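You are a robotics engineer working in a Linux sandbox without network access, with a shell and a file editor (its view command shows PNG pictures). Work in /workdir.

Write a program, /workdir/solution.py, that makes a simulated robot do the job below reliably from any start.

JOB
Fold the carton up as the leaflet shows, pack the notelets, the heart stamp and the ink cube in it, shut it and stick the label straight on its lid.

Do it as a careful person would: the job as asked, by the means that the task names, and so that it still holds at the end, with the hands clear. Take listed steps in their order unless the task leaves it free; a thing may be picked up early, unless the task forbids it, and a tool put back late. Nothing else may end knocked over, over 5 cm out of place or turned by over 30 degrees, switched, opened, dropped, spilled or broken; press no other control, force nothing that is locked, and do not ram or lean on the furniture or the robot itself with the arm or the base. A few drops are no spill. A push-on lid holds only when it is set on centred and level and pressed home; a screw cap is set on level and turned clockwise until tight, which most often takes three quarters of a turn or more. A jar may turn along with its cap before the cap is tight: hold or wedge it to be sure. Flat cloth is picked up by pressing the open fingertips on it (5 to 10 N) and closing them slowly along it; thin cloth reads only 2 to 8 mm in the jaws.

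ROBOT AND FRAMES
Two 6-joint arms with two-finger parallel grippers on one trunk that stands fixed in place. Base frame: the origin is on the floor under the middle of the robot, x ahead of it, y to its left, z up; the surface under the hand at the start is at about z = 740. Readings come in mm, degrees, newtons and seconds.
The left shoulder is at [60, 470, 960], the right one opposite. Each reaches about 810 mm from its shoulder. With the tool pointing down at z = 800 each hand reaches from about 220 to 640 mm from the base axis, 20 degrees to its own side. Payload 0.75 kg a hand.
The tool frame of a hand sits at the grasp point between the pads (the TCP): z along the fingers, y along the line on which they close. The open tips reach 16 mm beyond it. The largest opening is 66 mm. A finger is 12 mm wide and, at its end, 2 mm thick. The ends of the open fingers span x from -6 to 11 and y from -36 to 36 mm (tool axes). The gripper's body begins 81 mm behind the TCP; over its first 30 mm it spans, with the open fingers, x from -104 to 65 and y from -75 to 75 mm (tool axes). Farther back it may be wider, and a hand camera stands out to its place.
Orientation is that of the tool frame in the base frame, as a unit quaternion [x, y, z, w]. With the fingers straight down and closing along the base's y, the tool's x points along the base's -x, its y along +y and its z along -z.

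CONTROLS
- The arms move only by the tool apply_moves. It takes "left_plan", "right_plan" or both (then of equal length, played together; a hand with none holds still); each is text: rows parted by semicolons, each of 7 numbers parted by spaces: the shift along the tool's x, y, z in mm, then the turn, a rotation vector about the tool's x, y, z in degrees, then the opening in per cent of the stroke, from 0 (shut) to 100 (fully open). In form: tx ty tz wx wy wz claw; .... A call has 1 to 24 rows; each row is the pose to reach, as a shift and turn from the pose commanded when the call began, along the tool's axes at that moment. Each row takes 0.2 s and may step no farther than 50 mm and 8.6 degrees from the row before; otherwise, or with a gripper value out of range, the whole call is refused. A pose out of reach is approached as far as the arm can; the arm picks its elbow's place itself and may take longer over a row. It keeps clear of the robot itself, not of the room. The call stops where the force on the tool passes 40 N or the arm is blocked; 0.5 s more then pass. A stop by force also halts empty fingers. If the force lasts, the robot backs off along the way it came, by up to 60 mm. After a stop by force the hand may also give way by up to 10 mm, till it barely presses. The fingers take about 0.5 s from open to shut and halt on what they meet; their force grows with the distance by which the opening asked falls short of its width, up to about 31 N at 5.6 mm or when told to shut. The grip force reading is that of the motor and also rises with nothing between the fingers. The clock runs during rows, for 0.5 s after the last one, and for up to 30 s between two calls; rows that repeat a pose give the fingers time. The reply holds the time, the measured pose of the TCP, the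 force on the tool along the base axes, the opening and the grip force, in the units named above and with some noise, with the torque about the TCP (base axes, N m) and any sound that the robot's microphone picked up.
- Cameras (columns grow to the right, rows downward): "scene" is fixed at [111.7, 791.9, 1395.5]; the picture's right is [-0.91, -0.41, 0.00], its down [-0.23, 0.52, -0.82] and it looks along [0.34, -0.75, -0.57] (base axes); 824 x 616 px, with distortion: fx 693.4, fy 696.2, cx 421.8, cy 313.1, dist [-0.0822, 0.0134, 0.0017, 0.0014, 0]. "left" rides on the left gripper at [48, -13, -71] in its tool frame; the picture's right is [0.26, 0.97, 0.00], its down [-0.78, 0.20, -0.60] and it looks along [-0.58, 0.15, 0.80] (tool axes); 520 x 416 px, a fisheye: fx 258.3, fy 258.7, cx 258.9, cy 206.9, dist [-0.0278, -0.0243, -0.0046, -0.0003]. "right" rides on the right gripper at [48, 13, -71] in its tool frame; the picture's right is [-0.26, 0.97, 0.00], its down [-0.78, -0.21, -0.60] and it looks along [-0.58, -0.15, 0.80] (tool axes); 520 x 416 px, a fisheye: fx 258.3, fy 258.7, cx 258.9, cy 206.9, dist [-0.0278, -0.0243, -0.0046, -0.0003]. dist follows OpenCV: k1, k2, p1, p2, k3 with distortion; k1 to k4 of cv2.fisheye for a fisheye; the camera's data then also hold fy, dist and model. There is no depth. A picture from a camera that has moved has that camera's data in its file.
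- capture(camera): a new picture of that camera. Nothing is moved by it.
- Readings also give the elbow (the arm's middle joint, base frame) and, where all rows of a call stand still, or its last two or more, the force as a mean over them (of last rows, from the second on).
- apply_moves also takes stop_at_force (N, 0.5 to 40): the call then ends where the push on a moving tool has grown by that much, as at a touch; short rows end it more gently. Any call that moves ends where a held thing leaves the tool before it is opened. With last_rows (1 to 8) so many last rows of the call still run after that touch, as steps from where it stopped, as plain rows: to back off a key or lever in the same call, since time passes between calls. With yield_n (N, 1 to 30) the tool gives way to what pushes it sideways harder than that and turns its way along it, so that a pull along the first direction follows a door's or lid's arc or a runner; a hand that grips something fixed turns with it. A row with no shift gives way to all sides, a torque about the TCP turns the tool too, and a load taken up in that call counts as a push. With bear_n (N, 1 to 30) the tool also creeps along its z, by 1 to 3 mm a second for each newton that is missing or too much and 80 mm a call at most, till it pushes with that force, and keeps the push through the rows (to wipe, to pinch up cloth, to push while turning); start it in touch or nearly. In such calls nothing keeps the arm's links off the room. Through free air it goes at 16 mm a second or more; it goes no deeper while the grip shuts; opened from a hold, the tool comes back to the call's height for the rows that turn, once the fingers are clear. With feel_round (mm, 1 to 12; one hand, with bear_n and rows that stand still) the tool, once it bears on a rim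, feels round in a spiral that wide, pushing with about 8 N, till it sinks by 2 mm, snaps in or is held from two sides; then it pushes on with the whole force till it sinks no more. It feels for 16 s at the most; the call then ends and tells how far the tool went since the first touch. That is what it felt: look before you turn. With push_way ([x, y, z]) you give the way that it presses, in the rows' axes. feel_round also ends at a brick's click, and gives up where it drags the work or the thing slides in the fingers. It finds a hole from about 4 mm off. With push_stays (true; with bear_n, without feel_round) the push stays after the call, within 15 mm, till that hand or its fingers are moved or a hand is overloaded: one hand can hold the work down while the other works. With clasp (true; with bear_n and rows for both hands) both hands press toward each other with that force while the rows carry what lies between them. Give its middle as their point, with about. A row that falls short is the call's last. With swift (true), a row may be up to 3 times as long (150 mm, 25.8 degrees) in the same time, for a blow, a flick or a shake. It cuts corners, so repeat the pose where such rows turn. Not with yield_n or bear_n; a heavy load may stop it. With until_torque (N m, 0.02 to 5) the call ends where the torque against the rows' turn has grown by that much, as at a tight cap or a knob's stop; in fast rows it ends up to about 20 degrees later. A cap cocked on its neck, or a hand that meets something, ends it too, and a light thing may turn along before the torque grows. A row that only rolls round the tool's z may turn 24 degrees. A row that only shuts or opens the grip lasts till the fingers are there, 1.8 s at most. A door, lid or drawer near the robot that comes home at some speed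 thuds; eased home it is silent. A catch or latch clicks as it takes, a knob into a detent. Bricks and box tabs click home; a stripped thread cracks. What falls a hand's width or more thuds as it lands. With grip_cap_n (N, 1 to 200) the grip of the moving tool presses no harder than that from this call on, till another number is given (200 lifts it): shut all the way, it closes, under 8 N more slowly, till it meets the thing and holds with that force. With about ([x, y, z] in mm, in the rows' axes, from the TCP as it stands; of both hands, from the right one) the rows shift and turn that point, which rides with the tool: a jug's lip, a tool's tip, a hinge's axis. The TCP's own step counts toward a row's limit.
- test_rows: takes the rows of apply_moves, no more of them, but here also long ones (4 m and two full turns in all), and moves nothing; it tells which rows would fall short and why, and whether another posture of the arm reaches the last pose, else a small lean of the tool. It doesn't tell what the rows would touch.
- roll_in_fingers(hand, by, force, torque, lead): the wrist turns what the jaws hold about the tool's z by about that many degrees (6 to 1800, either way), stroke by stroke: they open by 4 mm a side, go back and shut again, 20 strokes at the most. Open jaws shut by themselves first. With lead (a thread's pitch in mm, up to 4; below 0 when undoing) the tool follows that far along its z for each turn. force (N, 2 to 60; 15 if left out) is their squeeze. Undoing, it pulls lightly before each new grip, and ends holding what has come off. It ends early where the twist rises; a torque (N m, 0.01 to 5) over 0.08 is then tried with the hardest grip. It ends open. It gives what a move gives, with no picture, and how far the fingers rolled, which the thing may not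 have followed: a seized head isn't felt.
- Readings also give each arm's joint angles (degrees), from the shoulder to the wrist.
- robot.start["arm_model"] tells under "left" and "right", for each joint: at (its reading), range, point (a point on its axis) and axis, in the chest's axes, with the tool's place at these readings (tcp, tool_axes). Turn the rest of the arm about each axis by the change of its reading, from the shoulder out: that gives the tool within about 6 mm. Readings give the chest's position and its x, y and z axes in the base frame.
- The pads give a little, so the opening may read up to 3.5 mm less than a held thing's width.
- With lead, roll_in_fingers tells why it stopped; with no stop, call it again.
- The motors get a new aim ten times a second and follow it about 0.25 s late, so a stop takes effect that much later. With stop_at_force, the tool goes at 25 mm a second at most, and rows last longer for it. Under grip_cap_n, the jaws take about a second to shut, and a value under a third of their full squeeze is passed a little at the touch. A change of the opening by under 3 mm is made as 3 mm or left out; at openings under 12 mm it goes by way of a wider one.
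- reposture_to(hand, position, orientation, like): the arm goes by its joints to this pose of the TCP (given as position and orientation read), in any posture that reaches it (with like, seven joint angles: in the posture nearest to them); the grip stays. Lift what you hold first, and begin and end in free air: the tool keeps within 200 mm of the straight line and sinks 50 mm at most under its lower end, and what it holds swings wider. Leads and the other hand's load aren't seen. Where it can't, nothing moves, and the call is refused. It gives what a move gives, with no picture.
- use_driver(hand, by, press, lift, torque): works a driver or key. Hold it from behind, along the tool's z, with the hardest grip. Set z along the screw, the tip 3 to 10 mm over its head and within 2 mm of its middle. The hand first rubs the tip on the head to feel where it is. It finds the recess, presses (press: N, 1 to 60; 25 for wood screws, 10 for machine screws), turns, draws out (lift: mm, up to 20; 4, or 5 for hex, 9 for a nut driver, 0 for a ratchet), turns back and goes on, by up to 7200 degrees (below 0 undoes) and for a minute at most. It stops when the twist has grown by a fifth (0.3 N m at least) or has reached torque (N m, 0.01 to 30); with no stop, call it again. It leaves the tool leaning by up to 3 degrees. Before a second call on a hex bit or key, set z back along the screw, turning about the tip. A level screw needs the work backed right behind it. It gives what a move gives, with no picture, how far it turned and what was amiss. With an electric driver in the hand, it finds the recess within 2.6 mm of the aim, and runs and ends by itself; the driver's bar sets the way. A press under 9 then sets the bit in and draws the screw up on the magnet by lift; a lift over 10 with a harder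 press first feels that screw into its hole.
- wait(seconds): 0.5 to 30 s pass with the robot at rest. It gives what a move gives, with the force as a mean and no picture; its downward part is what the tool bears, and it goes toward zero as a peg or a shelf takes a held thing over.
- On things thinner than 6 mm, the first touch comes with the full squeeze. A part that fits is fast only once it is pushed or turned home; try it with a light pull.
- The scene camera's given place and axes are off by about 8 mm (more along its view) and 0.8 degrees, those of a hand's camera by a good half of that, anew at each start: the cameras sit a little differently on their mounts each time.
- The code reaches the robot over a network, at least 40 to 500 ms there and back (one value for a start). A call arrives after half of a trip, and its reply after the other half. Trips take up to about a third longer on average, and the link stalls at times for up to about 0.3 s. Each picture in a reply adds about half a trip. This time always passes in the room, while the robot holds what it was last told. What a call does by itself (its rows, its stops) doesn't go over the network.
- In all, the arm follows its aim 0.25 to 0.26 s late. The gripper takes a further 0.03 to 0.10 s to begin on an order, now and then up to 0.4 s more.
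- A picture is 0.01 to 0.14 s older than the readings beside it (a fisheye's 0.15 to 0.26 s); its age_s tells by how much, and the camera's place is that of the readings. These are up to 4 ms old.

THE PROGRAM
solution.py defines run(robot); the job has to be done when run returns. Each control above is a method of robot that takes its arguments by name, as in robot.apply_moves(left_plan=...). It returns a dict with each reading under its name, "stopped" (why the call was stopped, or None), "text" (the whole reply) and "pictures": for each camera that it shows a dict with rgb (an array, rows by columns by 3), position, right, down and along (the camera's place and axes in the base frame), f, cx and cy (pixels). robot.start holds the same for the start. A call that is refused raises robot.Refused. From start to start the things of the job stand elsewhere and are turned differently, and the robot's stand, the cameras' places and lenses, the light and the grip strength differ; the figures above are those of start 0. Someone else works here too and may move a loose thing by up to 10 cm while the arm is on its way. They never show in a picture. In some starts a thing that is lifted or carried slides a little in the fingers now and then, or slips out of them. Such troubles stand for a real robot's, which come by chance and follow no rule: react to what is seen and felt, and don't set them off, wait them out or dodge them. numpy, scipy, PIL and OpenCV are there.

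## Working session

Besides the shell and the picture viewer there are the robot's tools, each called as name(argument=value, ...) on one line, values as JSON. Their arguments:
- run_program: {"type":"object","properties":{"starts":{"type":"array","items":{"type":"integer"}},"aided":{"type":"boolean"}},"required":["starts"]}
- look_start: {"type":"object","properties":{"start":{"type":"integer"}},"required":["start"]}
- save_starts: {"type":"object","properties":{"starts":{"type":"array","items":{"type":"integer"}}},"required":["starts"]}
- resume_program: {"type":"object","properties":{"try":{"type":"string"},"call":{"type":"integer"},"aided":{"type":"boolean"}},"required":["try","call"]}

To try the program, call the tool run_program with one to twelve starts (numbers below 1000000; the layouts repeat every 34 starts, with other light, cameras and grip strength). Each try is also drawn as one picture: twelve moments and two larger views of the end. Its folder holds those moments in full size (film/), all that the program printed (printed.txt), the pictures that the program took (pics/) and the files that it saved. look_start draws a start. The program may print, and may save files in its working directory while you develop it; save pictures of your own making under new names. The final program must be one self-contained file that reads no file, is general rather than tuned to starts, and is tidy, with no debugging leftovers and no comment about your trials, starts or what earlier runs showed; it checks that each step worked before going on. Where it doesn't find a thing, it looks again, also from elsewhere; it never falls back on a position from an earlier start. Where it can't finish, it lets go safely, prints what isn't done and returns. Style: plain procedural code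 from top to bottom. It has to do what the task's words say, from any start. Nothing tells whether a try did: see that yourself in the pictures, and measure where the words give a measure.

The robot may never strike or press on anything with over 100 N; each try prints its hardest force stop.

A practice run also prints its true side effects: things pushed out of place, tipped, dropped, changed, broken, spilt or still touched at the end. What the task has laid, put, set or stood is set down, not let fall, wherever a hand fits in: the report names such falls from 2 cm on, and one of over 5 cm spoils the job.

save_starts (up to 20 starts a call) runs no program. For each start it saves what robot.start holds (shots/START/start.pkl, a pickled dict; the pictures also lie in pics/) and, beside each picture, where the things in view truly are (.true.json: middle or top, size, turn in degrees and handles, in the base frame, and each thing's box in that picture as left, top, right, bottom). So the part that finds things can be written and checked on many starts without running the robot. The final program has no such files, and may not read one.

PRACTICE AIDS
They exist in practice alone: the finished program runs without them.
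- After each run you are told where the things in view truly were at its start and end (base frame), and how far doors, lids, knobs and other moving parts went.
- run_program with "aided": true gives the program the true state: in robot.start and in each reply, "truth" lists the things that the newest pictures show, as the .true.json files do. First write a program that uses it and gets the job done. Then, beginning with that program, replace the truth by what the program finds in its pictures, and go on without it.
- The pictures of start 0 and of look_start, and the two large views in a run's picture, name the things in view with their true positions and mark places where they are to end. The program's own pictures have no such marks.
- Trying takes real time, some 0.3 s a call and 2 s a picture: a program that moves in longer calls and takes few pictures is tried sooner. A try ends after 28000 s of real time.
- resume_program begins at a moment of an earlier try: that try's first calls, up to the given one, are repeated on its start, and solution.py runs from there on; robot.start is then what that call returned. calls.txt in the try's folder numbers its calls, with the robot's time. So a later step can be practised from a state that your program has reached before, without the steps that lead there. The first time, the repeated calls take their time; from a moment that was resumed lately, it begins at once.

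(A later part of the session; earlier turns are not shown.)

```bash
cd /workdir/dev; wc prim*.py; cat prim.py
```

```text
  213   561 12403 prim.py
   90   216  5839 prim2.py
   78   154  5300 prim3.py
   56   153  3617 prim4.py
  437  1084 27159 total

def tilt(du, dv, az):
    """Tool axes in the carton's frame: the hand leans du degrees toward +u and dv toward +v; its camera is on the side az."""
    z = unit([-np.tan(np.radians(du)), -np.tan(np.radians(dv)), -1])
    return axes(z, np.cross(z, [np.cos(np.radians(az)), np.sin(np.radians(az)), 0]))
def own(h): return 0 if h=='right' else 180
def pad(R,way,width=66):
    """the tip of the pad of the finger that lies on this side"""
    return TIP+[0,np.sign(R[:,1]@way)*width/2,0]
def wait(t): S['reply']=S['robot'].wait(seconds=t)
def back(pose,d,up=0): return (pose[0]-d*pose[1][:,2]+[0,0,up],)+tuple(pose[1:])
def park(h): return at(SIDE[h]*190,0,150,tilt(SIDE[h]*10,0,own(h)),100)
def hold(h,u,v,R,g=0,F=22,high=110):
    travel(h,at(u,v,high,R,g));go(h,at(u,v,12,R),step=30,rest=0);go(h,at(u,v,4,R),step=4,rest=0)
    press(h,[0,0,-F],shares=(.25,.5,.75,1))
def unhold(h,high=110):
    press(h,[0,0,2]);p,R=now(h);follow({h:[(p+[0,0,z],R,S['grip'][h]) for z in (5,12,30,60,90,high)]},rest=0)
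def pinch(h,edge,n,D,gam,names,az,gap=5,F=18,turn=7,stay=3):
    n=np.r_[unit(n),0];ax=np.cross([0,0,1],n)      # turning about ax leans the hand inward
    R=axes([0,0,-1],n);R=rot(ax,-1.6)@(R if R[:,0]@rot('z',az)[:,0]>0 else axes([0,0,-1],-n))
    OUT=pad(R,-n);e=np.r_[edge,0]-gap*n
    travel(h,at(e[0],e[1],90,R,100,OUT));go(h,at(e[0],e[1],7,R,100,OUT),step=30,rest=0)
    go(h,at(e[0],e[1],0,R,100,OUT),step=3.6,push={h:([0,0,-F/2],TIP)},rest=0)
    def st(tag):
        w=S['reply'][h+'_width'];retrue()
        print(tag,'out',local(h,pad(R,-n,w)),'in',local(h,pad(R,n,w)),'w %.1f gf %.1f'%(w,S['reply'][h+'_grip_force']),[round(ang(k),1) for k in names])
    press(h,[0,0,-F],pad(R,n,24),(.75,1))
    send({h:[S['command'][h]+(42/.66,)]*5},grip_cap_n=11);st('closed')
    w=S['reply'][h+'_width'] if not MOCK else 55
    IN=pad(R,n,w+1);S['joints'][h]=read_joints(h);p=local(h,IN)
    if not MOCK: R=frame(S['place'])[1].T@now(h)[1]
    else: p=np.r_[edge,1]+n*w
    N=int(np.ceil(gam/turn));path=[at(*p,rot(ax,gam*(i+1)/N)@R,42/.66,pad(R,n,w+1-3*((i+1)/N)**2)) for i in range(N)]
    follow({h:path},push={h:([0,0,-F],IN)},rest=0);st('roll')
    wait(stay)
    Re=rot(ax,gam)@R;w=S['reply'][h+'_width']
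    go(h,at(*(p+[0,0,4]),Re,min(100,(w+3)/.66),IN),at(*(p+[0,0,8]),Re,100,IN),at(*(p+[0,0,50]),Re,100,IN),at(*(p+[0,0,90]),R,100,IN),turn=7,rest=0,grip_cap_n=200)
    retrue();tell('pinched')
def clamped(name,angles,point,lam,flip,width=0):
    """Pose with the outer pad's tip on the panel's outer face at a point of the flat blank."""
    R,t=fold(angles)[name]
    Rt=R@axes(-rot('z',lam)@np.r_[PANELS[name][2],0],[0,0,flip])
    return at(*(R@np.r_[point,0]+t),Rt,width/.66,TIP-[0,flip*max(width,CARD)/2,0])
def drive(h,name,keys,marks,point,flip,width=0,turn=6,**kw):
    """marks: rows of the hinges' angles and, last, the hand's slant in the panel's plane"""
    marks=np.array(marks,float);path=[]
    for a,b in zip(marks,marks[1:]):
        n=int(np.linalg.norm(b-a)/turn)+1
        for t in np.arange(1,n+1)/n:
            m=a+t*(b-a);S['angles'].update(zip(keys,m));path.append(clamped(name,S['angles'],point,m[-1],flip,width))
        if MOCK: clear(h,path[-1],'%s %s'%(name,b),[name])
    follow({h:path},**kw)

def drag(h,goal,u=0,v=0,F=10,du=12,z=0):
    s=SIDE[h];R=tilt(s*du,0,own(h))
    travel(h,at(u,v,max(90,z+40),R,100));go(h,at(u,v,z+9,R),step=30,rest=0);go(h,at(u,v,z+1.5,R),step=4,rest=0)
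    press(h,[0,0,-F],shares=(.5,1))
    a=np.array(S['place']);goal=np.array(goal,float);p0,R0=now(h);o0,M0=frame(a)
    n=int(max(np.linalg.norm((goal-a)[:2])/10,abs(goal-a)[2]/3))+2;path=[]
    for t in np.arange(1,n+1)/n:
        o,M=frame(a+t*(goal-a));path.append((o+M@M0.T@(p0-o0),M@M0.T@R0,100))
    way=np.r_[unit((goal-a)[:2]+1e-9),0]
    follow({h:path},push={h:(.3*F*way+[0,0,-F],TIP)})
    unhold(h,90)
    if MOCK: S['place']=goal;globals()['retrue']=lambda:0
    retrue();tell('dragged')
def choose(name,angles,G,lam,az):
    return 1 if (frame(S['place'])[1].T@clamped(name,angles,G,lam,1)[1])[:,0]@rot('z',az)[:,0]>0 else -1
def wall(h,w):
    s=SIDE[h];name={1:'back',-1:'front'}[w];ear='%s %s ear'%(h,name);k={1:'B',-1:'F'}[w];ke=h[0].upper()+name[0]+'e'
    for i in range(3):
        pinch(h,(s*114.5,w*66),(-s,0),53,33 if w<0 else 30,[k,ke],-90)
        if MOCK or not ang(ke)<8: break
    snap(h)
    trueangles(**{ke:21})
    G=(s*(99 if w>0 else 93),w*71);L=s*w;lam=L*(20 if w>0 else 10)
    A=S['angles'];A[ear]=55;flip=choose(ear,A,G,lam,-90)
    B=clamped(ear,A,G,lam,flip,40);R=frame(S['place'])[1].T@B[1];P=TIP-[0,flip*20,0]
    travel(h,at(s*125,w*72,90,R,40/.66,P))
    hold(OTHER[h],-s*58,-w*22,tilt(-s*50,0,own(OTHER[h])))
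    go(h,at(s*122,w*72,4.5,R,None,P),step=25,rest=0)
    go(h,at(s*106,w*72,4,R,None,P),B,step=6,rest=0)
    follow({h:[clamped(ear,A,G,lam,flip,x) for x in (32,24,16,8,0)]},grip_cap_n=14,rest=3);tell('shut')
    M=[(0,55,lam),(50,45,L*42),(85,15,L*60),(104,0,L*60)] if w>0 else [(0,55,lam),(60,42,L*35),(90,10,L*62),(124,-5,L*62)]
    drive(h,ear,[name,ear],M[:3],G,flip,rest=0);drive(h,ear,[name,ear],M[2:],G,flip,rest=0,grip_cap_n=200);snap(h);snap()
    wait(6);tell('held')
    drive(h,ear,[name,ear],[M[-1],(62,0,L*56) if w>0 else (82,0,L*75)],G,flip)
    p,R=aim(h);go(h,(p,R,40),rest=2,grip_cap_n=200);go(h,back((p,R),90),rest=0)
    unhold(OTHER[h]);trueangles(**{k:62,ke:8});tell('free')
def ear(h,w):
    s=SIDE[h];name={1:'back',-1:'front'}[w];ear='%s %s ear'%(h,name);ke=h[0].upper()+name[0]+'e'
    A=S['angles'];rest=A[name];G=(s*(101 if w>0 else 97),w*69);lam=s*w*(58 if w>0 else 85);a=63 if w>0 else 80;e=A.get(ear,0)
    A[name]=a;flip=choose(ear,A,G,lam,own(h) if w>0 else 180-own(h))
    p,R,_=clamped(ear,A,G,lam,flip);p=p+vec(0,w*6,0)
    travel(h,back((p,R,55),70));go(h,(p,R),step=15,rest=0)
    go(h,clamped(ear,A,G,lam,flip),step=3,rest=4,grip_cap_n=14);tell('shut')
    drive(h,ear,[name,ear],[(a,e,lam),(a,120,lam)],G,flip,rest=0,turn=8);snap(h)
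    wait(5);tell('held')
    drive(h,ear,[name,ear],[(a,120,lam),(a,82,lam)],G,flip,turn=8)
    p,R=aim(h);go(h,(p,R,30),rest=2,grip_cap_n=200);go(h,back((p,R),80),rest=0)
    A[name]=rest;trueangles(**{ke:70});tell('free')
def side_up(h):
    s=SIDE[h];c=h[0].upper();keys=[h+' outer',h+' top',h+' inner'];A=S['angles']
    for i in range(3):
        pinch(h,(s*181,6),(-s,0),53,28,[c+'top',c+'in'],-90)
        if MOCK or not ang(c+'in')+ang(c+'top')<8: break
    trueangles();G=(s*160,0);A.update(zip(keys,(0,27,27)));flip=choose(keys[2],A,G,0,-90)
    B=clamped(keys[2],A,G,0,flip,40);R=frame(S['place'])[1].T@B[1];P=TIP-[0,flip*20,0]
    travel(h,at(s*185,0,90,R,40/.66,P))
    hold(OTHER[h],-s*15,0,tilt(-s*36,0,own(h)))
    go(h,at(s*185,0,4,R,None,P),step=25,rest=0)
    go(h,at(s*170,0,3.5,R,None,P),B,step=6,rest=0)
    follow({h:[clamped(keys[2],A,G,0,flip,x) for x in (32,24,16,8,0)]},grip_cap_n=14,rest=3);tell('shut')
    drive(h,keys[2],keys,[(0,27,27,0),(60,15,15,0),(93,1,1,0)],G,flip,rest=0);snap(h);snap()
    wait(5);tell('held')
    drive(h,keys[2],keys,[(93,1,1,0),(62,5,5,0)],G,flip)
    p,R=aim(h);go(h,(p,R,30),rest=2,grip_cap_n=200);go(h,back((p,R),45),rest=0)
    trueangles(**{c+'out':53,c+'top':8,c+'in':8});tell('free')
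def peg(h,outer,inner,beta,w,ell=28,off=0):
    """leading tip on the inner wall's outer face"""
    s=SIDE[h];A=S['angles'];A.update({h+' outer':outer,h+' top':inner/2,h+' inner':inner/2})
    R,t=fold(A)[h+' inner'];Rt=tilt(s*beta,-8,-90)
    return at(*(R@[s*(130.6+ell),0,-off]+t),Rt,w/.66,pad(Rt,[-s,0,0],w+np.interp(outer+inner,[150,190],[4,0])))
def roll(h):
    s=SIDE[h];c=h[0].upper();A=S['angles'];o=A[h+' outer'];i=A[h+' top']+A[h+' inner']
    a=peg(h,o,i,32,38,off=12)
    go(h,back(a,45),a,step=15,rest=0)
    M=np.array([(o,i,32,38,28),(88,40,25,38,27),(90,90,22,35,26),(90,120,18,31,28),(90,150,10,20,32),(90,172,2,10,33)],float)
    for a,b in zip(M,M[1:]):
        path=[peg(h,*(a+t*(b-a))) for t in np.arange(1,7)/6]
        if MOCK: clear(h,path[-1],'peg',[])
        follow({h:path},rest=0);tell('peg %s'%b);snap(h)
    R=tilt(0,-8,-90)
    go(h,at(s*73.3,0,17,R,0),rest=4);tell('shut');snap(h);snap()
def ear_top(h,name,a,d=35):
    A=dict(S['angles']);A[name]=a;R,t=fold(A)['%s %s ear'%(h,name)]
    return R@[SIDE[h]*(73.4+d),(1 if name=='back' else -1)*(93.5-(d-18.6)*.647),.75]+t
def brace(h,F=6):
    s=SIDE[h];A=S['angles'];R=tilt(s*18,0,own(h));f,b=A['front'],A['back'];path=[]
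    for a in np.linspace(min(f,b),93,10):
        pf,pb=ear_top(h,'front',max(a,f)),ear_top(h,'back',max(a,b));w=min(66,pb[1]-pf[1]-2)
        c=(pf+pb)/2
        if a<f: c=pb-[0,w/2+1,0]
        if a<b: c=pf+[0,w/2+1,0]
        path.append(at(*(c+[0,0,1.5]),R,w/.66))
    travel(h,back(path[0],0,60));go(h,back(path[0],0,8),step=20,rest=1);settle(h);tell('over');snap(h)
    follow({h:[back(path[0],0,4),path[0]]},push={h:([0,0,-F/2],TIP)});tell('on')
    for i in (1,4,7):
        follow({h:path[i:i+3]},push={h:([0,0,-F],TIP)},rest=0);tell('pull')
    A['front']=A['back']=92
    snap(h)
    if MOCK: clear(h,path[-1],'brace')

def hold_ear(h,w,F=6):
    s=SIDE[h];name={1:'back',-1:'front'}[w];ear='%s %s ear'%(h,name)
    A=S['angles'];G=(s*(101 if w>0 else 97),w*69);lam=s*w*(60 if w>0 else 80);a=A[name];e=A[ear]
    flip=choose(ear,A,G,lam,-90)
    p,R,_=clamped(ear,A,G,lam,flip)
    travel(h,back((p,R,40),70));go(h,(p,R),step=15,rest=0)
    go(h,(p,R,0),rest=3,grip_cap_n=200);tell('shut')
    drive(h,ear,[name,ear],[(a,e,lam),(86,e,lam)],G,flip,rest=0)
    press(h,[0,0,-F]);tell('upright')
def roll(h):
    s=SIDE[h];c=h[0].upper();A=S['angles']
    a=peg(h,35,14,32,38,off=14)
    go(h,back(a,30,30),a,step=15,rest=0);snap(h);tell('under')
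    M=np.array([(35,14,32,38,28),(60,16,30,38,28),(88,40,25,38,28),(90,90,22,39,30),(90,120,18,36,33),(90,145,12,26,36),(90,165,6,14,36)],float)
    for a,b in zip(M,M[1:]):
        path=[peg(h,*(a+t*(b-a))) for t in np.arange(1,7)/6]
        if MOCK: clear(h,path[-1],'peg',[])
        follow({h:path},rest=0);tell('peg %s'%b[:2])
        if b[1] in(16,90): snap(h)
    R=tilt(0,-8,-90)
    go(h,at(s*73,0,17,R,0),rest=4);tell('shut');snap(h)

def push_front(h,F=8):
    s=SIDE[h];R=tilt(s*35,-10,own(OTHER[h]))
    travel(h,at(s*60,-85,110,R,0));go(h,at(s*25,-84,38,R),step=20,rest=0)
    clear(h,aim(h),'before push')
    go(h,at(s*25,-64,38,R),step=6,rest=0);tell('push')
    go(h,at(s*25,-52,38,R),step=4,rest=0,push={h:(vec(0,F/2,0),TIP)});tell('push')
    clear(h,aim(h),'pushed')
    go(h,at(s*25,-52,38,R),step=4,rest=2,push={h:(vec(0,F,0),TIP)});tell('push')

def let_go(h,d=70,w=30):
    p,R=now(h);S['joints'][h]=read_joints(h);go(h,(p,R,w),rest=2,grip_cap_n=200);go(h,back((p,R),d),rest=0)
def upright(h,w,goals):
    s=SIDE[h];name={1:'back',-1:'front'}[w];ear='%s %s ear'%(h,name)
    A=S['angles'];G=(s*(101 if w>0 else 99),w*69);lam=s*w*(60 if w>0 else 85);a=A[name];e=A[ear]
    flip=choose(ear,A,G,lam,-90 if w>0 else 90)
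    p,R,_=clamped(ear,A,G,lam,flip)
    travel(h,back((p,R,40),70));go(h,(p,R),step=15,rest=0);clear(h,aim(h),'at ear')
    go(h,(p,R,0),rest=3,grip_cap_n=200);snap(h);tell('shut')
    for g in goals:
        drive(h,ear,[name,ear],[(a,e,lam),(g,e,lam)],G,flip,rest=1,turn=4);a=g;tell('to %d'%g);print(angs('F','B'),S['reply'][h+'_moment'])

def on_wall(name,a,u,hh,R,off=2.5,g=0):
    w=1 if name=='back' else -1
    Rw,t=fold({name:a})[name]
    return at(*(Rw@[u,w*(46+hh),-off]+t),R,g),frame(S['place'])[1]@Rw[:,2]
def overbend(h,w,goals,u=-55,hh=38):
    s=SIDE[h];name={1:'back',-1:'front'}[w];k=name[0].upper();A=S['angles'];a=A[name]
    def Rof(a): return tilt(s*np.interp(a,[60,150],[45,25]),np.interp(a,[60,150],[30,5]),own(OTHER[h])) if w>0 else tilt(s*15,-np.interp(a,[70,150],[15,12]),own(h))
    p=on_wall(name,a-18,u,hh,Rof(a))[0]
    travel(h,back(p,90,20));go(h,back(p,60),p,step=15,rest=0);clear(h,p,'behind');snap(h);tell('behind')
    last=a-18
    for g,F in goals:
        path=[on_wall(name,x,u,hh,Rof(x))[0] for x in np.linspace(last,g,int((g-last)/6)+2)[1:]];last=g
        A[name]=g
        follow({h:path},push={h:(F*on_wall(name,g,u,hh,Rof(g))[1],TIP)},rest=1);clear(h,path[-1],'at %d'%g);snap(h);tell('to %d %d N'%(g,F));print(angs(k,'lid'))
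    wait(4);tell('held');snap()
    follow({h:[on_wall(name,x,u,hh,Rof(x))[0] for x in np.linspace(last,66,12)[1:]]},rest=0);A[name]=88
    go(h,back(aim(h),70,20),rest=0);snap(h);tell('free');print(angs(k,'lid'))
```

```bash
cd /workdir/dev; cat prim2.py prim3.py prim4.py; for f in e11 e20 e21 e24 e26 e27 e30 e31; do echo "# $f"; cat $f.py; done
```

```text
def hold_flap(h): hold(h,SIDE[h]*143,0,tilt(SIDE[h]*20,0,own(h)),100)
def hold_base(h): hold(h,SIDE[h]*17,-8,tilt(SIDE[h]*17,0,90+SIDE[h]*68),high=80,F=20);snap(OTHER[h]);trueangles();tell('holding')
def set_back(h,goal=155):
    s=SIDE[h];A=S['angles'];G=(s*48,142);lam=-s*48;keys=['back','lid'];A.setdefault('lid',0)
    flip=choose('lid',A,G,lam,own(h));b,l=A['back'],A['lid']
    p,R,_=clamped('lid',A,G,lam,flip)
    travel(h,back((p,R,70),80));clear(h,aim(h),'over');go(h,(p,R),step=20,rest=0)
    go(h,(p,R,0),rest=3,grip_cap_n=200);tell('shut')
    drive(h,'lid',keys,[(b,l,lam),(90,0,lam)],G,flip,rest=0)
    press(h,[0,0,-6]);top=local(h);tell('upright')
    drive(h,'lid',keys,[(90,0,lam),(125,-35,lam)],G,flip,rest=0,push={h:([0,0,-7],TIP)},turn=8);snap(h);tell('125')
    F=12
    drive(h,'lid',keys,[(125,-35,lam),(goal,90-goal,lam)],G,flip,rest=1,push={h:([0,0,-F],TIP)},turn=8)
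    for i in range(3):
        a=180-np.degrees(np.arcsin(np.clip(1-(top[2]-local(h)[2])/50,0,1)));snap(h);tell('F %.1f angle %.1f'%(F,a));print(angs('B','lid'))
        F+=np.clip(.9*(goal-a),-5,6)*(not MOCK)
        follow({h:[aim(h)+(0,)]*4},push={h:([0,0,-F],TIP)})
    drive(h,'lid',keys,[(goal,90-goal,lam),(102,-34,lam)],G,flip,rest=1,turn=9)
    go(h,clamped('lid',dict(back=92,lid=-35),G,lam,flip)[:2]+(70,),rest=1,step=5);go(h,back(aim(h),75),rest=0);A.update(back=89,lid=-35)
def set_front(h,goal=153):
    s=SIDE[h];a=S['angles']['front'];R=tilt(s*15,-14,own(h));u=s*30
    P=lambda a:on_wall('front',a,u,38,R,1.5)
    travel(h,back(P(a-22)[0],0,70));go(h,P(a-22)[0],step=20,rest=0)
    follow({h:[P(x)[0] for x in np.linspace(a-15,125,9)]},push={h:(1.5*P(100)[1],TIP)},rest=0);tell('125')
    F=9;way=unit(P(goal)[1]+[0,0,-1])
    follow({h:[P(x)[0] for x in np.linspace(132,goal,4)]},push={h:(F*way,TIP)})
    for i in range(2):
        t=local(h);a=np.degrees(np.arctan2(t[2]-.75,-46-t[1]))+1;snap(h);tell('F %.1f angle %.1f'%(F,a));print(angs('F'))
        F+=np.clip(.9*(goal-a),-5,6)*(not MOCK)
        follow({h:[aim(h)+(0,)]*4},push={h:(F*way,TIP)})
    follow({h:[P(x)[0] for x in np.linspace(goal,68,9)[1:]]},rest=0);go(h,back(aim(h),0,30),rest=0)
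def ear(h,w,goal=150):
    s=SIDE[h];name={1:'back',-1:'front'}[w];ear='%s %s ear'%(h,name)
    A=S['angles'];G=(s*(101 if w>0 else 99),w*69);lam=s*w*(56 if w>0 else 83);l2=s*w*(73 if w>0 else 83);a=A[name];e=A.get(ear,0)
    flip=choose(ear,A,G,lam,own(h) if w>0 else 180-own(h))
    p,R,_=clamped(ear,A,G,lam,flip)
    travel(h,back((p,R,45),55));clear(h,aim(h),'over');go(h,(p,R),step=18,rest=0);clear(h,aim(h),'at')
    go(h,(p,R,0),rest=3,grip_cap_n=14);tell('shut')
    drive(h,ear,[name,ear],[(a,e,lam),(90,45,l2),(90,100,l2),(90,goal,l2)],G,flip,rest=0,turn=8);snap(h)
    wait(4);tell('held')
    drive(h,ear,[name,ear],[(90,goal,l2),(90,92,l2)],G,flip,turn=8)
    p,R=aim(h);go(h,(p,R,25),rest=2,grip_cap_n=200);go(h,back((p,R),45),rest=0);A[ear]=85;snap(h);tell('free')

def side_point(h,outer,inner,ell):
    R,t=fold({h+' outer':outer,h+' top':inner/2,h+' inner':inner/2})[h+' inner']
    return R@[SIDE[h]*(130.6+ell),0,0]+t
def curl(h):
    s=SIDE[h];c=h[0].upper();A=S['angles'];keys=[h+' outer',h+' top',h+' inner'];G=(s*156,0)
    def pose(u,z,lean,w=40):
        R=tilt(s*lean,0,-90);return at(s*u,0,z,R,w/.66,pad(R,[s,0,0],w))
    travel(h,pose(192,60,8));go(h,pose(192,12,8),step=25,rest=0)
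    A.update(zip(keys,(8,11,48)));flip=choose(keys[2],A,G,0,-90)
    go(h,pose(189,2,9),pose(177,2,9),pose(166,20,12),pose(151,36,16),pose(143,39,19),clamped(keys[2],A,G,0,flip,40),step=6,rest=0);clear(h,aim(h),'curled');snap(h);tell('curled')
    follow({h:[clamped(keys[2],A,G,0,flip,x) for x in (32,24,16,8,0)]},grip_cap_n=14,rest=3);snap(h);tell('shut')
    drive(h,keys[2],keys,[(8,11,48,0),(45,8,22,0),(93,3,4,0)],G,flip,rest=0);snap(h)
    wait(3);tell('held')
    drive(h,keys[2],keys,[(93,3,4,0),(41,3,6,0)],G,flip,turn=8)
    p,R=aim(h);go(h,(p,R,30),rest=2,grip_cap_n=200);go(h,back((p,R),45),rest=0);A.update(zip(keys,(45,2,10)));snap(h);tell('free')
def lift_side(h):
    c=h[0].upper()
    for i in range(3):
        pinch(h,(SIDE[h]*181,6),(-SIDE[h],0),53,28,[c+'top',c+'in'],-90)
        if MOCK or not ang(c+'in')+ang(c+'top')<8: break
    trueangles(**{c+'top':15,c+'in':15})
def roll(h):
    s=SIDE[h];c=h[0].upper();A=S['angles'];o,i=A[h+' outer'],A[h+' top']+A[h+' inner']
    M=[(88,40,25,38,26),(90,90,22,39,29),(90,113,18,36,33),(90,145,12,27,32),(90,160,6,19,30)]
    M=np.array([(o,i,32,38,26)]+M if i<35 else [(o,i,26,44,28),(90,max(i,90),20,38,31)]+[m for m in M if m[1]>i+10],float)
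    a=peg(h,*M[0],off=16)
    travel(h,back(a,15,40));go(h,a,step=15,rest=0);clear(h,a,'under');tell('under')
    follow({h:[peg(h,*(a+t*(b-a))) for a,b in zip(M,M[1:]) for t in np.arange(1,5)/4]},rest=0);snap(h);tell('pegged')
    latch(h)
def latch(h):
    s=SIDE[h];c=h[0].upper();A=S['angles'];R=tilt(0,-8,-90)
    def st(tag): snap(h);tell(tag);print('     ',angs(c+'out',c+'top',c+'in'),'gf',S['reply'][h+'_grip_force'],S['reply'][h+'_width'],S['reply'][h+'_ft_force'])
    go(h,at(s*69.5,0,21,R,15/.66),step=4,rest=1);st('ready')
    z=21
    for w in (11.8,8.6,5.2):
        for tries in range(4):
            z+=2
            follow({h:[at(s*(76.6-max(w,6)/2),0,z-d,R,w/.66) for d in (2,1,0)]},push={h:([0,0,5],TIP)});st('up')
            if S['reply'][h+'_width']<max(w+1.5,6.2): break
    p,R=now(h);S['joints'][h]=read_joints(h)
    follow({h:[(p,R,2.9/.66)]},rest=3);st('shut')
    for d in (3,6,9,12,15):
        follow({h:[(p-[0,0,d-k],R,2.9/.66) for k in (1.5,0)]},push={h:([0,0,-14],TIP)});heard=S['reply'].get('heard');st('push %d'%d)
        if heard: break
    press(h,[0,0,0]);send({h:[S['command'][h]+(60,)]*3});go(h,back(now(h),55),rest=0);A.update({h+' top':90,h+' inner':90,h+' outer':90});st('open')
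    unhold(OTHER[h],70)

def grip_side(h):
    s=SIDE[h];R=tilt(0,-25,-90);P=at(s*73,-10,32,R,60)
    travel(h,back(P,45));go(h,P,step=18,rest=1);settle(h,1.2,2);clear(h,aim(h),'side',[h+' inner',h+' top',h+' outer'])
    go(h,P[:2]+(0,),rest=3,grip_cap_n=20);press(h,[0,0,-5]);snap(h);trueangles();tell('gripped')
def ungrip(h,d=50,w=30):
    p,R=aim(h);go(h,(p,R,w),rest=2,grip_cap_n=200);go(h,back((p,R),d),rest=0)
def wing(h,goal=148):
    s=SIDE[h];name=h+' wing';A=S['angles'];l,e=A['lid'],A.get(name,0);G=(s*97,152);lam=s*np.interp(l,[-40,0],[45,70]);l2=s*73;keys=['lid',name]
    flip=choose(name,A,G,lam,own(h))
    p,R,_=clamped(name,A,G,lam,flip)
    travel(h,back((p,R,55),45));clear(h,aim(h),'over');go(h,(p,R),step=18,rest=0);clear(h,aim(h),'at',[name])
    go(h,(p,R,0),rest=3,grip_cap_n=14);snap(h);tell('shut')
    drive(h,name,keys,[(l,e,lam),(0,30,l2),(0,90,l2),(0,goal,l2)],G,flip,rest=0,turn=8);snap(h)
    wait(3);tell('held')
    drive(h,name,keys,[(0,goal,l2),(0,90,l2)],G,flip,turn=8)
    ungrip(h,45,25);A[name]=85;snap(h);tell('free')
def tuck(h,goal=115):
    s=SIDE[h];A=S['angles'];l,e=A['lid'],A.get('tuck',0);G=(s*28,208);lam=-s*22;keys=['lid','tuck']
    flip=choose('tuck',A,G,lam,own(h))
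    p,R,_=clamped('tuck',A,G,lam,flip)
    travel(h,back((p,R,60),45));clear(h,aim(h),'over');go(h,(p,R),step=18,rest=0);clear(h,aim(h),'at',['tuck'])
    go(h,(p,R,0),rest=3,grip_cap_n=14);snap(h);tell('shut')
    drive(h,'tuck',keys,[(l,e,lam),(-35,55,lam),(-75,goal,lam)],G,flip,rest=0,turn=8);snap(h)
    wait(3);tell('held')
    drive(h,'tuck',keys,[(-75,goal,lam),(-48,66,lam)],G,flip,turn=8)
    ungrip(h,45,30);snap(h);tell('free')

SIZE={'notelets':(36,56,18),'heart stamp':(30,30,22),'ink cube':(34,34,19)}
PADS=TIP-[0,0,7]
def true_item(name):
    t=[x for x in S['robot'].truth if x['name']==name] or [pickle.load(open('/workdir/dev/truth.pkl','rb'))[11][name]]
    return np.array(t[0]['centre'][:2]+[t[0]['foot_top_z'][0]]),t[0]['yaw']
def pack(name,slot,h='right'):
    foot,yaw=true_item(name);size=SIZE[name];S['things'].pop(name,None);tree=surroundings(['base']);best=(-99,)
    for turn in range(0,360,90 if size[0]==size[1] else 180):
        for lean in range(0,36,5):
            for az in (90,-90):
                R=tilt(0,-lean,az);put=at(*slot,CARD+12,R,(size[0]+8)/.66,PADS);Rp=rot('z',yaw+turn)@R
                take=(foot+[0,0,12]-Rp@PADS,Rp,100)
                qs=[posture(h,*p[:2]) for p in (take,back(take,0,50),put,back(put,60))]
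                if any(q is None for q in qs): continue
                score=min(spare(h,qs[0],100,tree),spare(h,qs[2],put[2],tree),9)+min(min(margin(h,q) for q in qs),15)/5-abs(qs[0]-qs[2]).max()/100
                if score>best[0]: best=(score,take,put,turn,lean,az)
    _,take,put=best[:3];print(name,best[0],best[3:],'room',spare(h,posture(h,*put[:2]),put[2],tree))
    travel(h,back(take,0,45));snap(h);go(h,take,step=15,rest=1);settle(h,1.5,2)
    go(h,take[:2]+(0,),rest=4,grip_cap_n=16);tell('taken');S['load'][h]=30
    go(h,back(take,0,45)[:2],rest=0);travel(h,back(put,62)[:2]);settle(h,1,3);snap(h);tell('above');clear(h,put,'put')
    go(h,put[:2],step=12,rest=1);snap(h);tell('down')
    go(h,put,rest=2,grip_cap_n=200);S['load'][h]=0;go(h,back(put,65),step=15,rest=0);snap(h);tell('packed')
    o,M=frame(S['place']);f,y=true_item(name);print('   in box',M.T@(f-o),y-S['place'][2])
    S['things'][name]=box_points(o+M@[*slot,size[2]/2+CARD],size,S['place'][2],6)
def spare(h,q,grip,tree):
    b=body(h,q,grip);return (tree.query(b[:,:3])[0]-b[:,3]).min()
def way(a): return np.array([np.sin(np.radians(a)),-np.cos(np.radians(a))])
def fork(h,lid,a,lean,w,u=15,side=12):
    s=SIDE[h];ridge=np.array([46,50.75])-89.5*way(lid);tip=ridge+a*way(max(lid,lean))+.8*way(max(lid,lean)+90)
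    R=rot('x',lean)@tilt(s*side,0,own(h))
    return at(s*u,tip[0],tip[1]+1,R,w/.66,pad(R,[0,1,0],w))
def vee(h,lid,tuck,a,b,**kw):
    d=a*way(lid)+.8*way(lid+90)-b*way(lid+tuck-180)-.8*way(lid+tuck-270)
    return fork(h,lid,a,np.degrees(np.arctan2(d[1],d[0])),np.linalg.norm(d),**kw)
def sweep(make,marks,n=6):
    M=np.array(marks,float);return [make(*(a+t*(b-a))) for a,b in zip(M,M[1:]) for t in np.arange(1,n+1)/n]
def shut(h):
    o=OTHER[h];A=S['angles'];grip_side(o);l=A['lid']
    def st(tag,**a): A.update(a);clear(h,aim(h),tag,['lid']);snap(h);tell(tag)
    P=fork(h,l,16,2,66);P=(P[0]+vec(0,9,0),)+P[1:]
    travel(h,back(P,0,65));go(h,P,step=18,rest=0);st('behind')
    F=lambda *a:fork(h,*a);V=lambda *a:vee(h,*a)
    follow({h:sweep(F,[(l,16,2,66),(-12,16,0,66),(16,12,-12,66),(16,12,-31,66)],4)},rest=0);st('16',lid=16)
    follow({h:[F(16,12,-31,36)]*2+sweep(V,[(16,60,12,29),(17,95,20,27),(18,126,28,27)],4)},rest=1);st('vee',lid=18,tuck=126)
    ungrip(o,50,60);travel(o,park(o));snap(o);st('alone')
    follow({h:sweep(V,[(18,126,28,27),(42,126,28,27)],5)},rest=0);snap(o);st('42',lid=42)
    follow({h:sweep(V,[(42,126,28,27),(60,124,29,26)],4)},rest=0);snap(o);st('60',lid=60,tuck=124)
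    follow({h:sweep(V,[(60,124,29,26),(67,118,31,25),(73,108,34,21)],3)},rest=0);snap(o);st('73',lid=73,tuck=108)
    follow({h:sweep(F,[(73,34,20,34),(76,35,18,50)],3)+sweep(F,[(76,35,18,50),(91,35,15,50)],5)},rest=2,push={h:([0,0,-6],TIP)});snap(o);st('90',lid=90,tuck=90)
    wait(3);unhold(h,60);wait(2);snap(o);st('free')

def true_label():
    t=[x for x in S['robot'].truth if x['name']=='label']
    return (np.array(t[0]['centre']),t[0]['yaw'],t[0].get('tilt'),t[0].get('foot_top_z')) if t else None
def jaw(origin,yaw,a,z,beta,w,style):
    """lower pad's tip at (0,a,z) of a frame whose y runs along the label"""
    M=rot('z',yaw);R=M@rot('x',90-beta)@rot('y',-style[0])@tilt(0,0,style[1])
    return origin+M@[0,a,z]-R@pad(R,-M[:,1],w),R,w/.66
def label_style(h,E,yaw):
    tree=surroundings(list(PANELS)[1:]);o,M=frame(S['place']);best=(-99,);far=cKDTree([[0,0,0]])
    for beta in (55,62):
        for style in [(lam,side) for lam in (0,-12,12,-24,24,-32) for side in (180,0)]:
            a=rehearse(h,[jaw(E,yaw,a,z,beta,w,style) for a,z,w in [(-8,30,30),(-6,-10,30),(13,3,0),(32,75,0)]],far)
            b=rehearse(h,[jaw(o+M@[22,35,51],S['place'][2],a,z,beta,0,style) for a,z in [(-30,80),(-48,6),(-80,15)]],far)
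            r=np.minimum(a,b);sc=min(r[0]-4,r[1]-15,r[2]-8,8)-abs(style[0])/10-beta/10
            if sc>best[0]: best=(sc,beta,style,a,b)
    print(best);return best[1:3]
def take_label(h,L,yaw):
    E=L-35*rot('z',yaw)[:,1];S['style']=beta,style=label_style(h,E,yaw);P=lambda a,z,w=30:jaw(E,yaw,a,z,beta,w,style)
    def st(tag): snap(h);print(S['robot'].n,tag,true_label(),S['reply'][h+'_width'])
    travel(h,P(-8,35));go(h,P(-6,-7),step=15,rest=1);settle(h,.8,3);st('before');clear(h,aim(h),'before')
    go(h,P(4.5,-7),P(10,3),step=4,rest=1);st('lifted')
    follow({h:[P(10,3,w) for w in (24,18,12,6,0)]},rest=3,grip_cap_n=200);st('shut')
    go(h,P(15,20,0),P(27,42,0),P(35,65,0),P(30,90,0),step=6,rest=1);st('off');S['things'].pop('label')
    t=true_label();return (now(h)[0]+now(h)[1]@TIP-t[0])[2]/np.sin(np.radians(beta))+35 if not MOCK else 55
def lay_label(h,ell,top=50.5):
    beta,style=S['style'];o,M=frame(S['place']);E=o+M@[22,35,top];yaw=S['place'][2];P=lambda a,z,w=0:jaw(E,yaw,a,z,beta,w,style);print('ell',ell)
    def st(tag): snap(h);snap(OTHER[h]);print(S['robot'].n,tag,true_label(),S['reply'][h+'_width']);mark(S['robot'].n,True)
    def arc(g):
        c=ell*(1-np.radians(min(beta-g,42))**2/10);return P(-c*np.cos(np.radians(g)),c*np.sin(np.radians(g)))
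    S['load'][h]=50;travel(h,back(arc(beta),0,40));go(h,back(arc(beta),0,5),step=10);settle(h,.7,3);S['load'][h]=0;st('over')
    go(h,arc(beta),arc(45),step=4);st('45')
    go(h,arc(35),arc(25),step=4);st('25')
    go(h,arc(15),arc(7),step=4);st('7');clear(h,aim(h),'laid')
    a=-ell*.945
    follow({h:[P(a,6.5,w) for w in (5,12,18,24)]},rest=1);st('open')
    def Q(b,w,a=a+25,z=0):
        return jaw(E,yaw,a-w*np.sin(np.radians(b)),z-w*np.cos(np.radians(b)),b,w,style)
    go(h,Q(98,24,z=3),rest=0,turn=5);clear(h,aim(h),'upright');st('upright')
    UP=pad(Q(98,24)[1],M[:,1],24)
    follow({h:[Q(98,24)]*3},push={h:([0,0,-8],UP)},rest=0);st('pressed')
    for ws in ((28,32,36),(40,44,48),(54,60,66)):
        follow({h:[Q(98,w) for w in ws]},push={h:([0,0,-8],UP)},rest=0);st('w %d'%ws[-1]);tell()
    clear(h,aim(h),'wide')
    go(h,Q(98,66,z=8),step=4);st('up 8')
    go(h,Q(98,66,z=40),step=10);st('up 40');tell()
def smooth(h,top=50):
    def st(tag): snap(h);snap(OTHER[h]);print(S['robot'].n,tag,true_label());tell(tag)
    R=tilt(0,-8,-90)
    travel(h,at(22,28,top+30,R,13/.66));st('before')
    for w in (13,38):
        for v in (28,14,0,-14,-28):
            z=top+(v-28)*.04
            go(h,at(22,v,z+7,R,w/.66),at(22,v,z+1,R),step=15,rest=0);follow({h:[at(22,v,z,R,w/.66)]*3},push={h:([0,0,-6],TIP)},rest=0);go(h,at(22,v,z+7,R),rest=0)
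        st('pressed')
    go(h,at(22,-24,top+60,R),rest=0);st('done')
# e11
def run(robot):
    if MOCK: quickcal(robot)
    else: restore(robot,'005_start11','cal'); S['bias']=np.array([-0.2,-1.7,-0.7]); retrue()
    S['angles']={}
    travel(right=park('right'))
    drag('left',(352,66,-90),-35,5)
    wall('left',-1);travel(right=park('right'));wall('left',1);mark('walls')
    hold('right',110,0,tilt(40,0,0))
    ear('left',-1);ear('left',1)
    unhold('right');travel(right=park('right'),left=park('left'));snap('left');snap('right');mark('e2')
    drag('left',(352,0,-90),-115,0)
    hold('left',-115,0,tilt(-40,0,180))
    ear('right',-1);ear('right',1)
    unhold('left');travel(right=park('right'),left=park('left'));snap('left');snap('right');snap();mark('ears')
    side_up('right');mark('up')
# e20
def run(robot):
    resume(robot,'023_start11','walls');trueangles(F=72,B=55,Lfe=7,Lbe=11)
    travel('right',park('right'));hold_flap('right');set_back('left',157);set_front('left');trueangles(F=89,Lfe=-18,Lbe=-18,Rfe=-18,Rbe=-18)
    travel('left',park('left'));seen('w1',('left','scene'),False)
    ear('left',-1);ear('left',1);unhold('right');seen('e2')
    drag('left',(352,10,-90),-130,0);hold_flap('left');ear('right',-1);ear('right',1)
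    travel('right',park('right'));seen('e4',('right','scene'),False);mark('ears')
    lift_side('right');curl('right');unhold('left');seen('r_up')
    hold_base('right');lift_side('left');curl('left');travel('left',park('left'));seen('l_up',('left','scene'),False);mark('up')
    roll('left');seen('l_in')
    hold_base('left');roll('right');seen('r_in');mark('rolled')
# e21
def run(robot):
    resume(robot,'035_start11','ears');A=S['angles']
    unhold('left');hold_base('left');lift_side('right');curl('right');unhold('left',70);seen('r_up');must(A['right outer']>35)
    hold_base('right');lift_side('left');curl('left');travel('left',park('left'));seen('l_up',('left','scene'),False);mark('up');must(A['left outer']>35)
    roll('left');seen('l_in');must(A['left top']>80)
    hold_base('left');roll('right');seen('r_in');mark('rolled')
# e24
def run(robot):
    resume(robot,'049_start11','rolled');A=S['angles']
    grip_side('left');wing('right');travel('right',park('right'));ungrip('left',50,60);seen('r_wing');mark('rwing')
    grip_side('right');wing('left');travel('left',park('left'));seen('l_wing',('left','scene'),False);tuck('left');travel('left',park('left'));ungrip('right',50,60);seen('tuck');mark('tuck')
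# e26
def run(robot):
    resume(robot,'053_start11','tuck');A=S['angles']
    pack('notelets',(-26,4));pack('ink cube',(26,20));pack('heart stamp',(26,-17));seen('packed');mark('packed')
    shut('left');seen('shut');mark('shut')
# e27
def run(robot):
    resume(robot,'054_start11','packed');A=S['angles']
    shut('left');seen('shut');mark('shut')
# e30
def run(robot):
    resume(robot,'056_start11','shut');A=S['angles']
    L=np.array([378,384,815.5])+S['bias']*[1,1,0];yaw=-123
    drag('left',(350,75,-90),0,0,8,5,49);snap('left');retrue();tell('at')
    travel('right',at(200,20,110,tilt(25,0,0),100))
    ell=take_label('left',L,yaw);mark('label')
    lay_label('left',ell);mark('laid')
# e31
def run(robot):
    resume(robot,'059_start11','label');A=S['angles'];S['place']=np.array([351,82,-89.])+S['bias']
    travel('right',at(230,20,110,tilt(25,0,0),100))
    lay_label('left',57);mark('laid');smooth('left');mark('smooth')
```

```bash
cd /workdir; ls runs | tr '\n' ' '; ls dev; cat dev/view.py
```

```text
003_start0 004_start11 004_start14 005_start11 006_start11 007_start11 008_start11 009_start11 010_start1 010_start11 010_start14 010_start2 010_start23 010_start27 011_start1 011_start10 011_start11 011_start14 012_start11 013_start11 014_start11 015_start11 016_start11 017_start11 018_start11 019_start11 020_start11 021_start11 022_start11 023_start11 024_start11 025_start11 026_start11 027_start11 028_start11 029_start11 030_start11 031_start11 032_start11 033_start11 034_start11 035_start11 036_start11 037_start11 038_start11 039_start11 040_start11 041_start11 042_start11 043_start11 044_start11 045_start11 046_start11 047_start11 048_start11 049_start11 050_start11 051_start11 052_start0 052_start1 052_start11 052_start4 053_start11 054_start11 055_start11 056_start11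 057_start11 058_start11 059_start11 060_start11 061_start11 062_start11 063_start13 063_start18 063_start19 063_start21 063_start22 063_start26 063_start3 063_start30 063_start31 063_start5 063_start7 063_start8 b
base.py
cal1.py
cal2.py
cal3.py
cam.py
dbg.py
e1.py
e10.py
e11.py
e12.py
e13.py
e14.py
e15.py
e16.py
e17.py
e18.py
e19.py
e2.py
e20.py
e21.py
e22.py
e23.py
e24.py
e25.py
e26.py
e27.py
e28.py
e29.py
e3.py
e30.py
e31.py
e4.py
e5.py
e6.py
e7.py
e8.py
e9.py
fing.py
geo.py
geo1.py
geo2.py
kin.py
lib.py
log
mock.py
mont.py
ov.py
pairs.py
plat.py
prim.py
prim2.py
prim3.py
prim4.py
safe.py
t1.py
t2.py
t3.py
top.py
trk.py
truth.pkl
view.py
# offline: clearance report and pictures of planned poses
def arm_balls(h,p,R,g):
    q,miss=inverse(h,p,R,np.array([50,30,80,0,60,0.]) if 'last' not in S or h not in S['last'] else S['last'][h])
    if miss>1 or margin(h,q)<0:
        for roll in (0,120,-120):
            q,miss=inverse(h,p,R,np.array([50,30,80,0,60,roll*1.]))
            if miss<1 and margin(h,q)>0: break
    S.setdefault('last',{})[h]=q
    B=hand_balls(h,g*.66);B=np.c_[B[:,:3]@R.T+p,B[:,3]]
    m=S['model'][h];Rr,t=np.eye(3),np.zeros(3);pts=[]
    for point,axis,turn in zip(m['point'],m['axis'],np.radians(q-m['at'])):
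        pts.append(Rr@point+t);r=cv2.Rodrigues(axis*turn)[0];t=t+Rr@(point-r@point);Rr=Rr@r
    A=[np.r_[pts[4]+(pts[2]-pts[4])*k,36] for k in np.linspace(0,1,8)]
    return np.vstack([B,A]),q,miss
def check(tag,poses,angles,draw=None,skip=()):
    o,M=frame(S['place']);F=fold(angles);out=tag;balls={}
    for h,(p,R,g) in poses.items():
        B,q,miss=arm_balls(h,p,R,g);balls[h]=B
        plat=(np.hypot(np.maximum(B[:,0]-180,0),np.maximum(B[:,2]-833,0))-B[:,3]).min()
        out+=' | %s lim %.0f%s plat %.0f table %.0f'%(h[0].upper(),margin(h,q),' MISS' if miss>1 else '',plat,(B[B[:,3]>9,2]-B[B[:,3]>9,3]).min()-740)
        low=B[B[:,2]-B[:,3]<822];out+=' out %.0f q%s'%((SIDE[h]*((low[:,:3]-o)@M)[:,0]+low[:,3]).max() if len(low) else 0,' '.join('%.0f'%x for x in q[2:]))
        for n in PANELS:
            X=(SKIN[n]@F[n][0].T+F[n][1])@M.T+o
            d=(np.linalg.norm(X[:,None]-B[None,:,:3],axis=2)-B[:,3]).min()
            if d<6 and n not in skip: out+=' %s:%.0f'%(n,d)
    if len(balls)==2:
        a,b=balls.values();out+=' | hands %.0f'%(np.linalg.norm(a[:,None,:3]-b[None,:,:3],axis=2)-a[:,None,3]-b[None,:,3]).min()
    print(out)
    if draw is not None:
        ims=[]
        for V in (np.array([[1,0,0],[0,0,1],[0,-1,0.]]),np.array([[1,0,0],[0,1,0],[0,0,1.]]),np.array([[0,1,0],[0,0,1],[1,0,0.]])):
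            im=np.full((330,500,3),255,'uint8');items=[];c=np.array([250,300 if V[1,2] else 200])
            px=lambda X:(c+(X@V.T)[...,:2]*[1,-1]).astype('int32')
            for n in PANELS:
                X=np.c_[np.array(PANELS[n][3],float),np.full(len(PANELS[n][3]),.75)]@F[n][0].T+F[n][1];items.append(((X@V[2]).mean(),X,None))
            for h,B in balls.items():
                for b in B: X=M.T@(b[:3]-o);items.append((X@V[2],X,(b[3],h)))
            for d,X,r in sorted(items,key=lambda i:i[0]):
                if r is None: cv2.fillPoly(im,[px(X)],(200,180,250));cv2.polylines(im,[px(X)],True,(80,0,160))
                else: cv2.circle(im,tuple(px(X).tolist()),int(r[0]),(160,90,40) if r[1]=='left' else (40,120,40),1)
            ims.append(im)
        cv2.putText(ims[0],tag,(5,15),0,.5,(0,0,0));draw.append(np.hstack(ims))
def offline(n,place):
    import types
    begin(types.SimpleNamespace(start=pickle.load(open(f'/workdir/shots/{n}/start.pkl','rb'))));S['place']=np.array(place,float)
def show(ims): cv2.imwrite('/tmp/m.png',np.vstack(ims))
```

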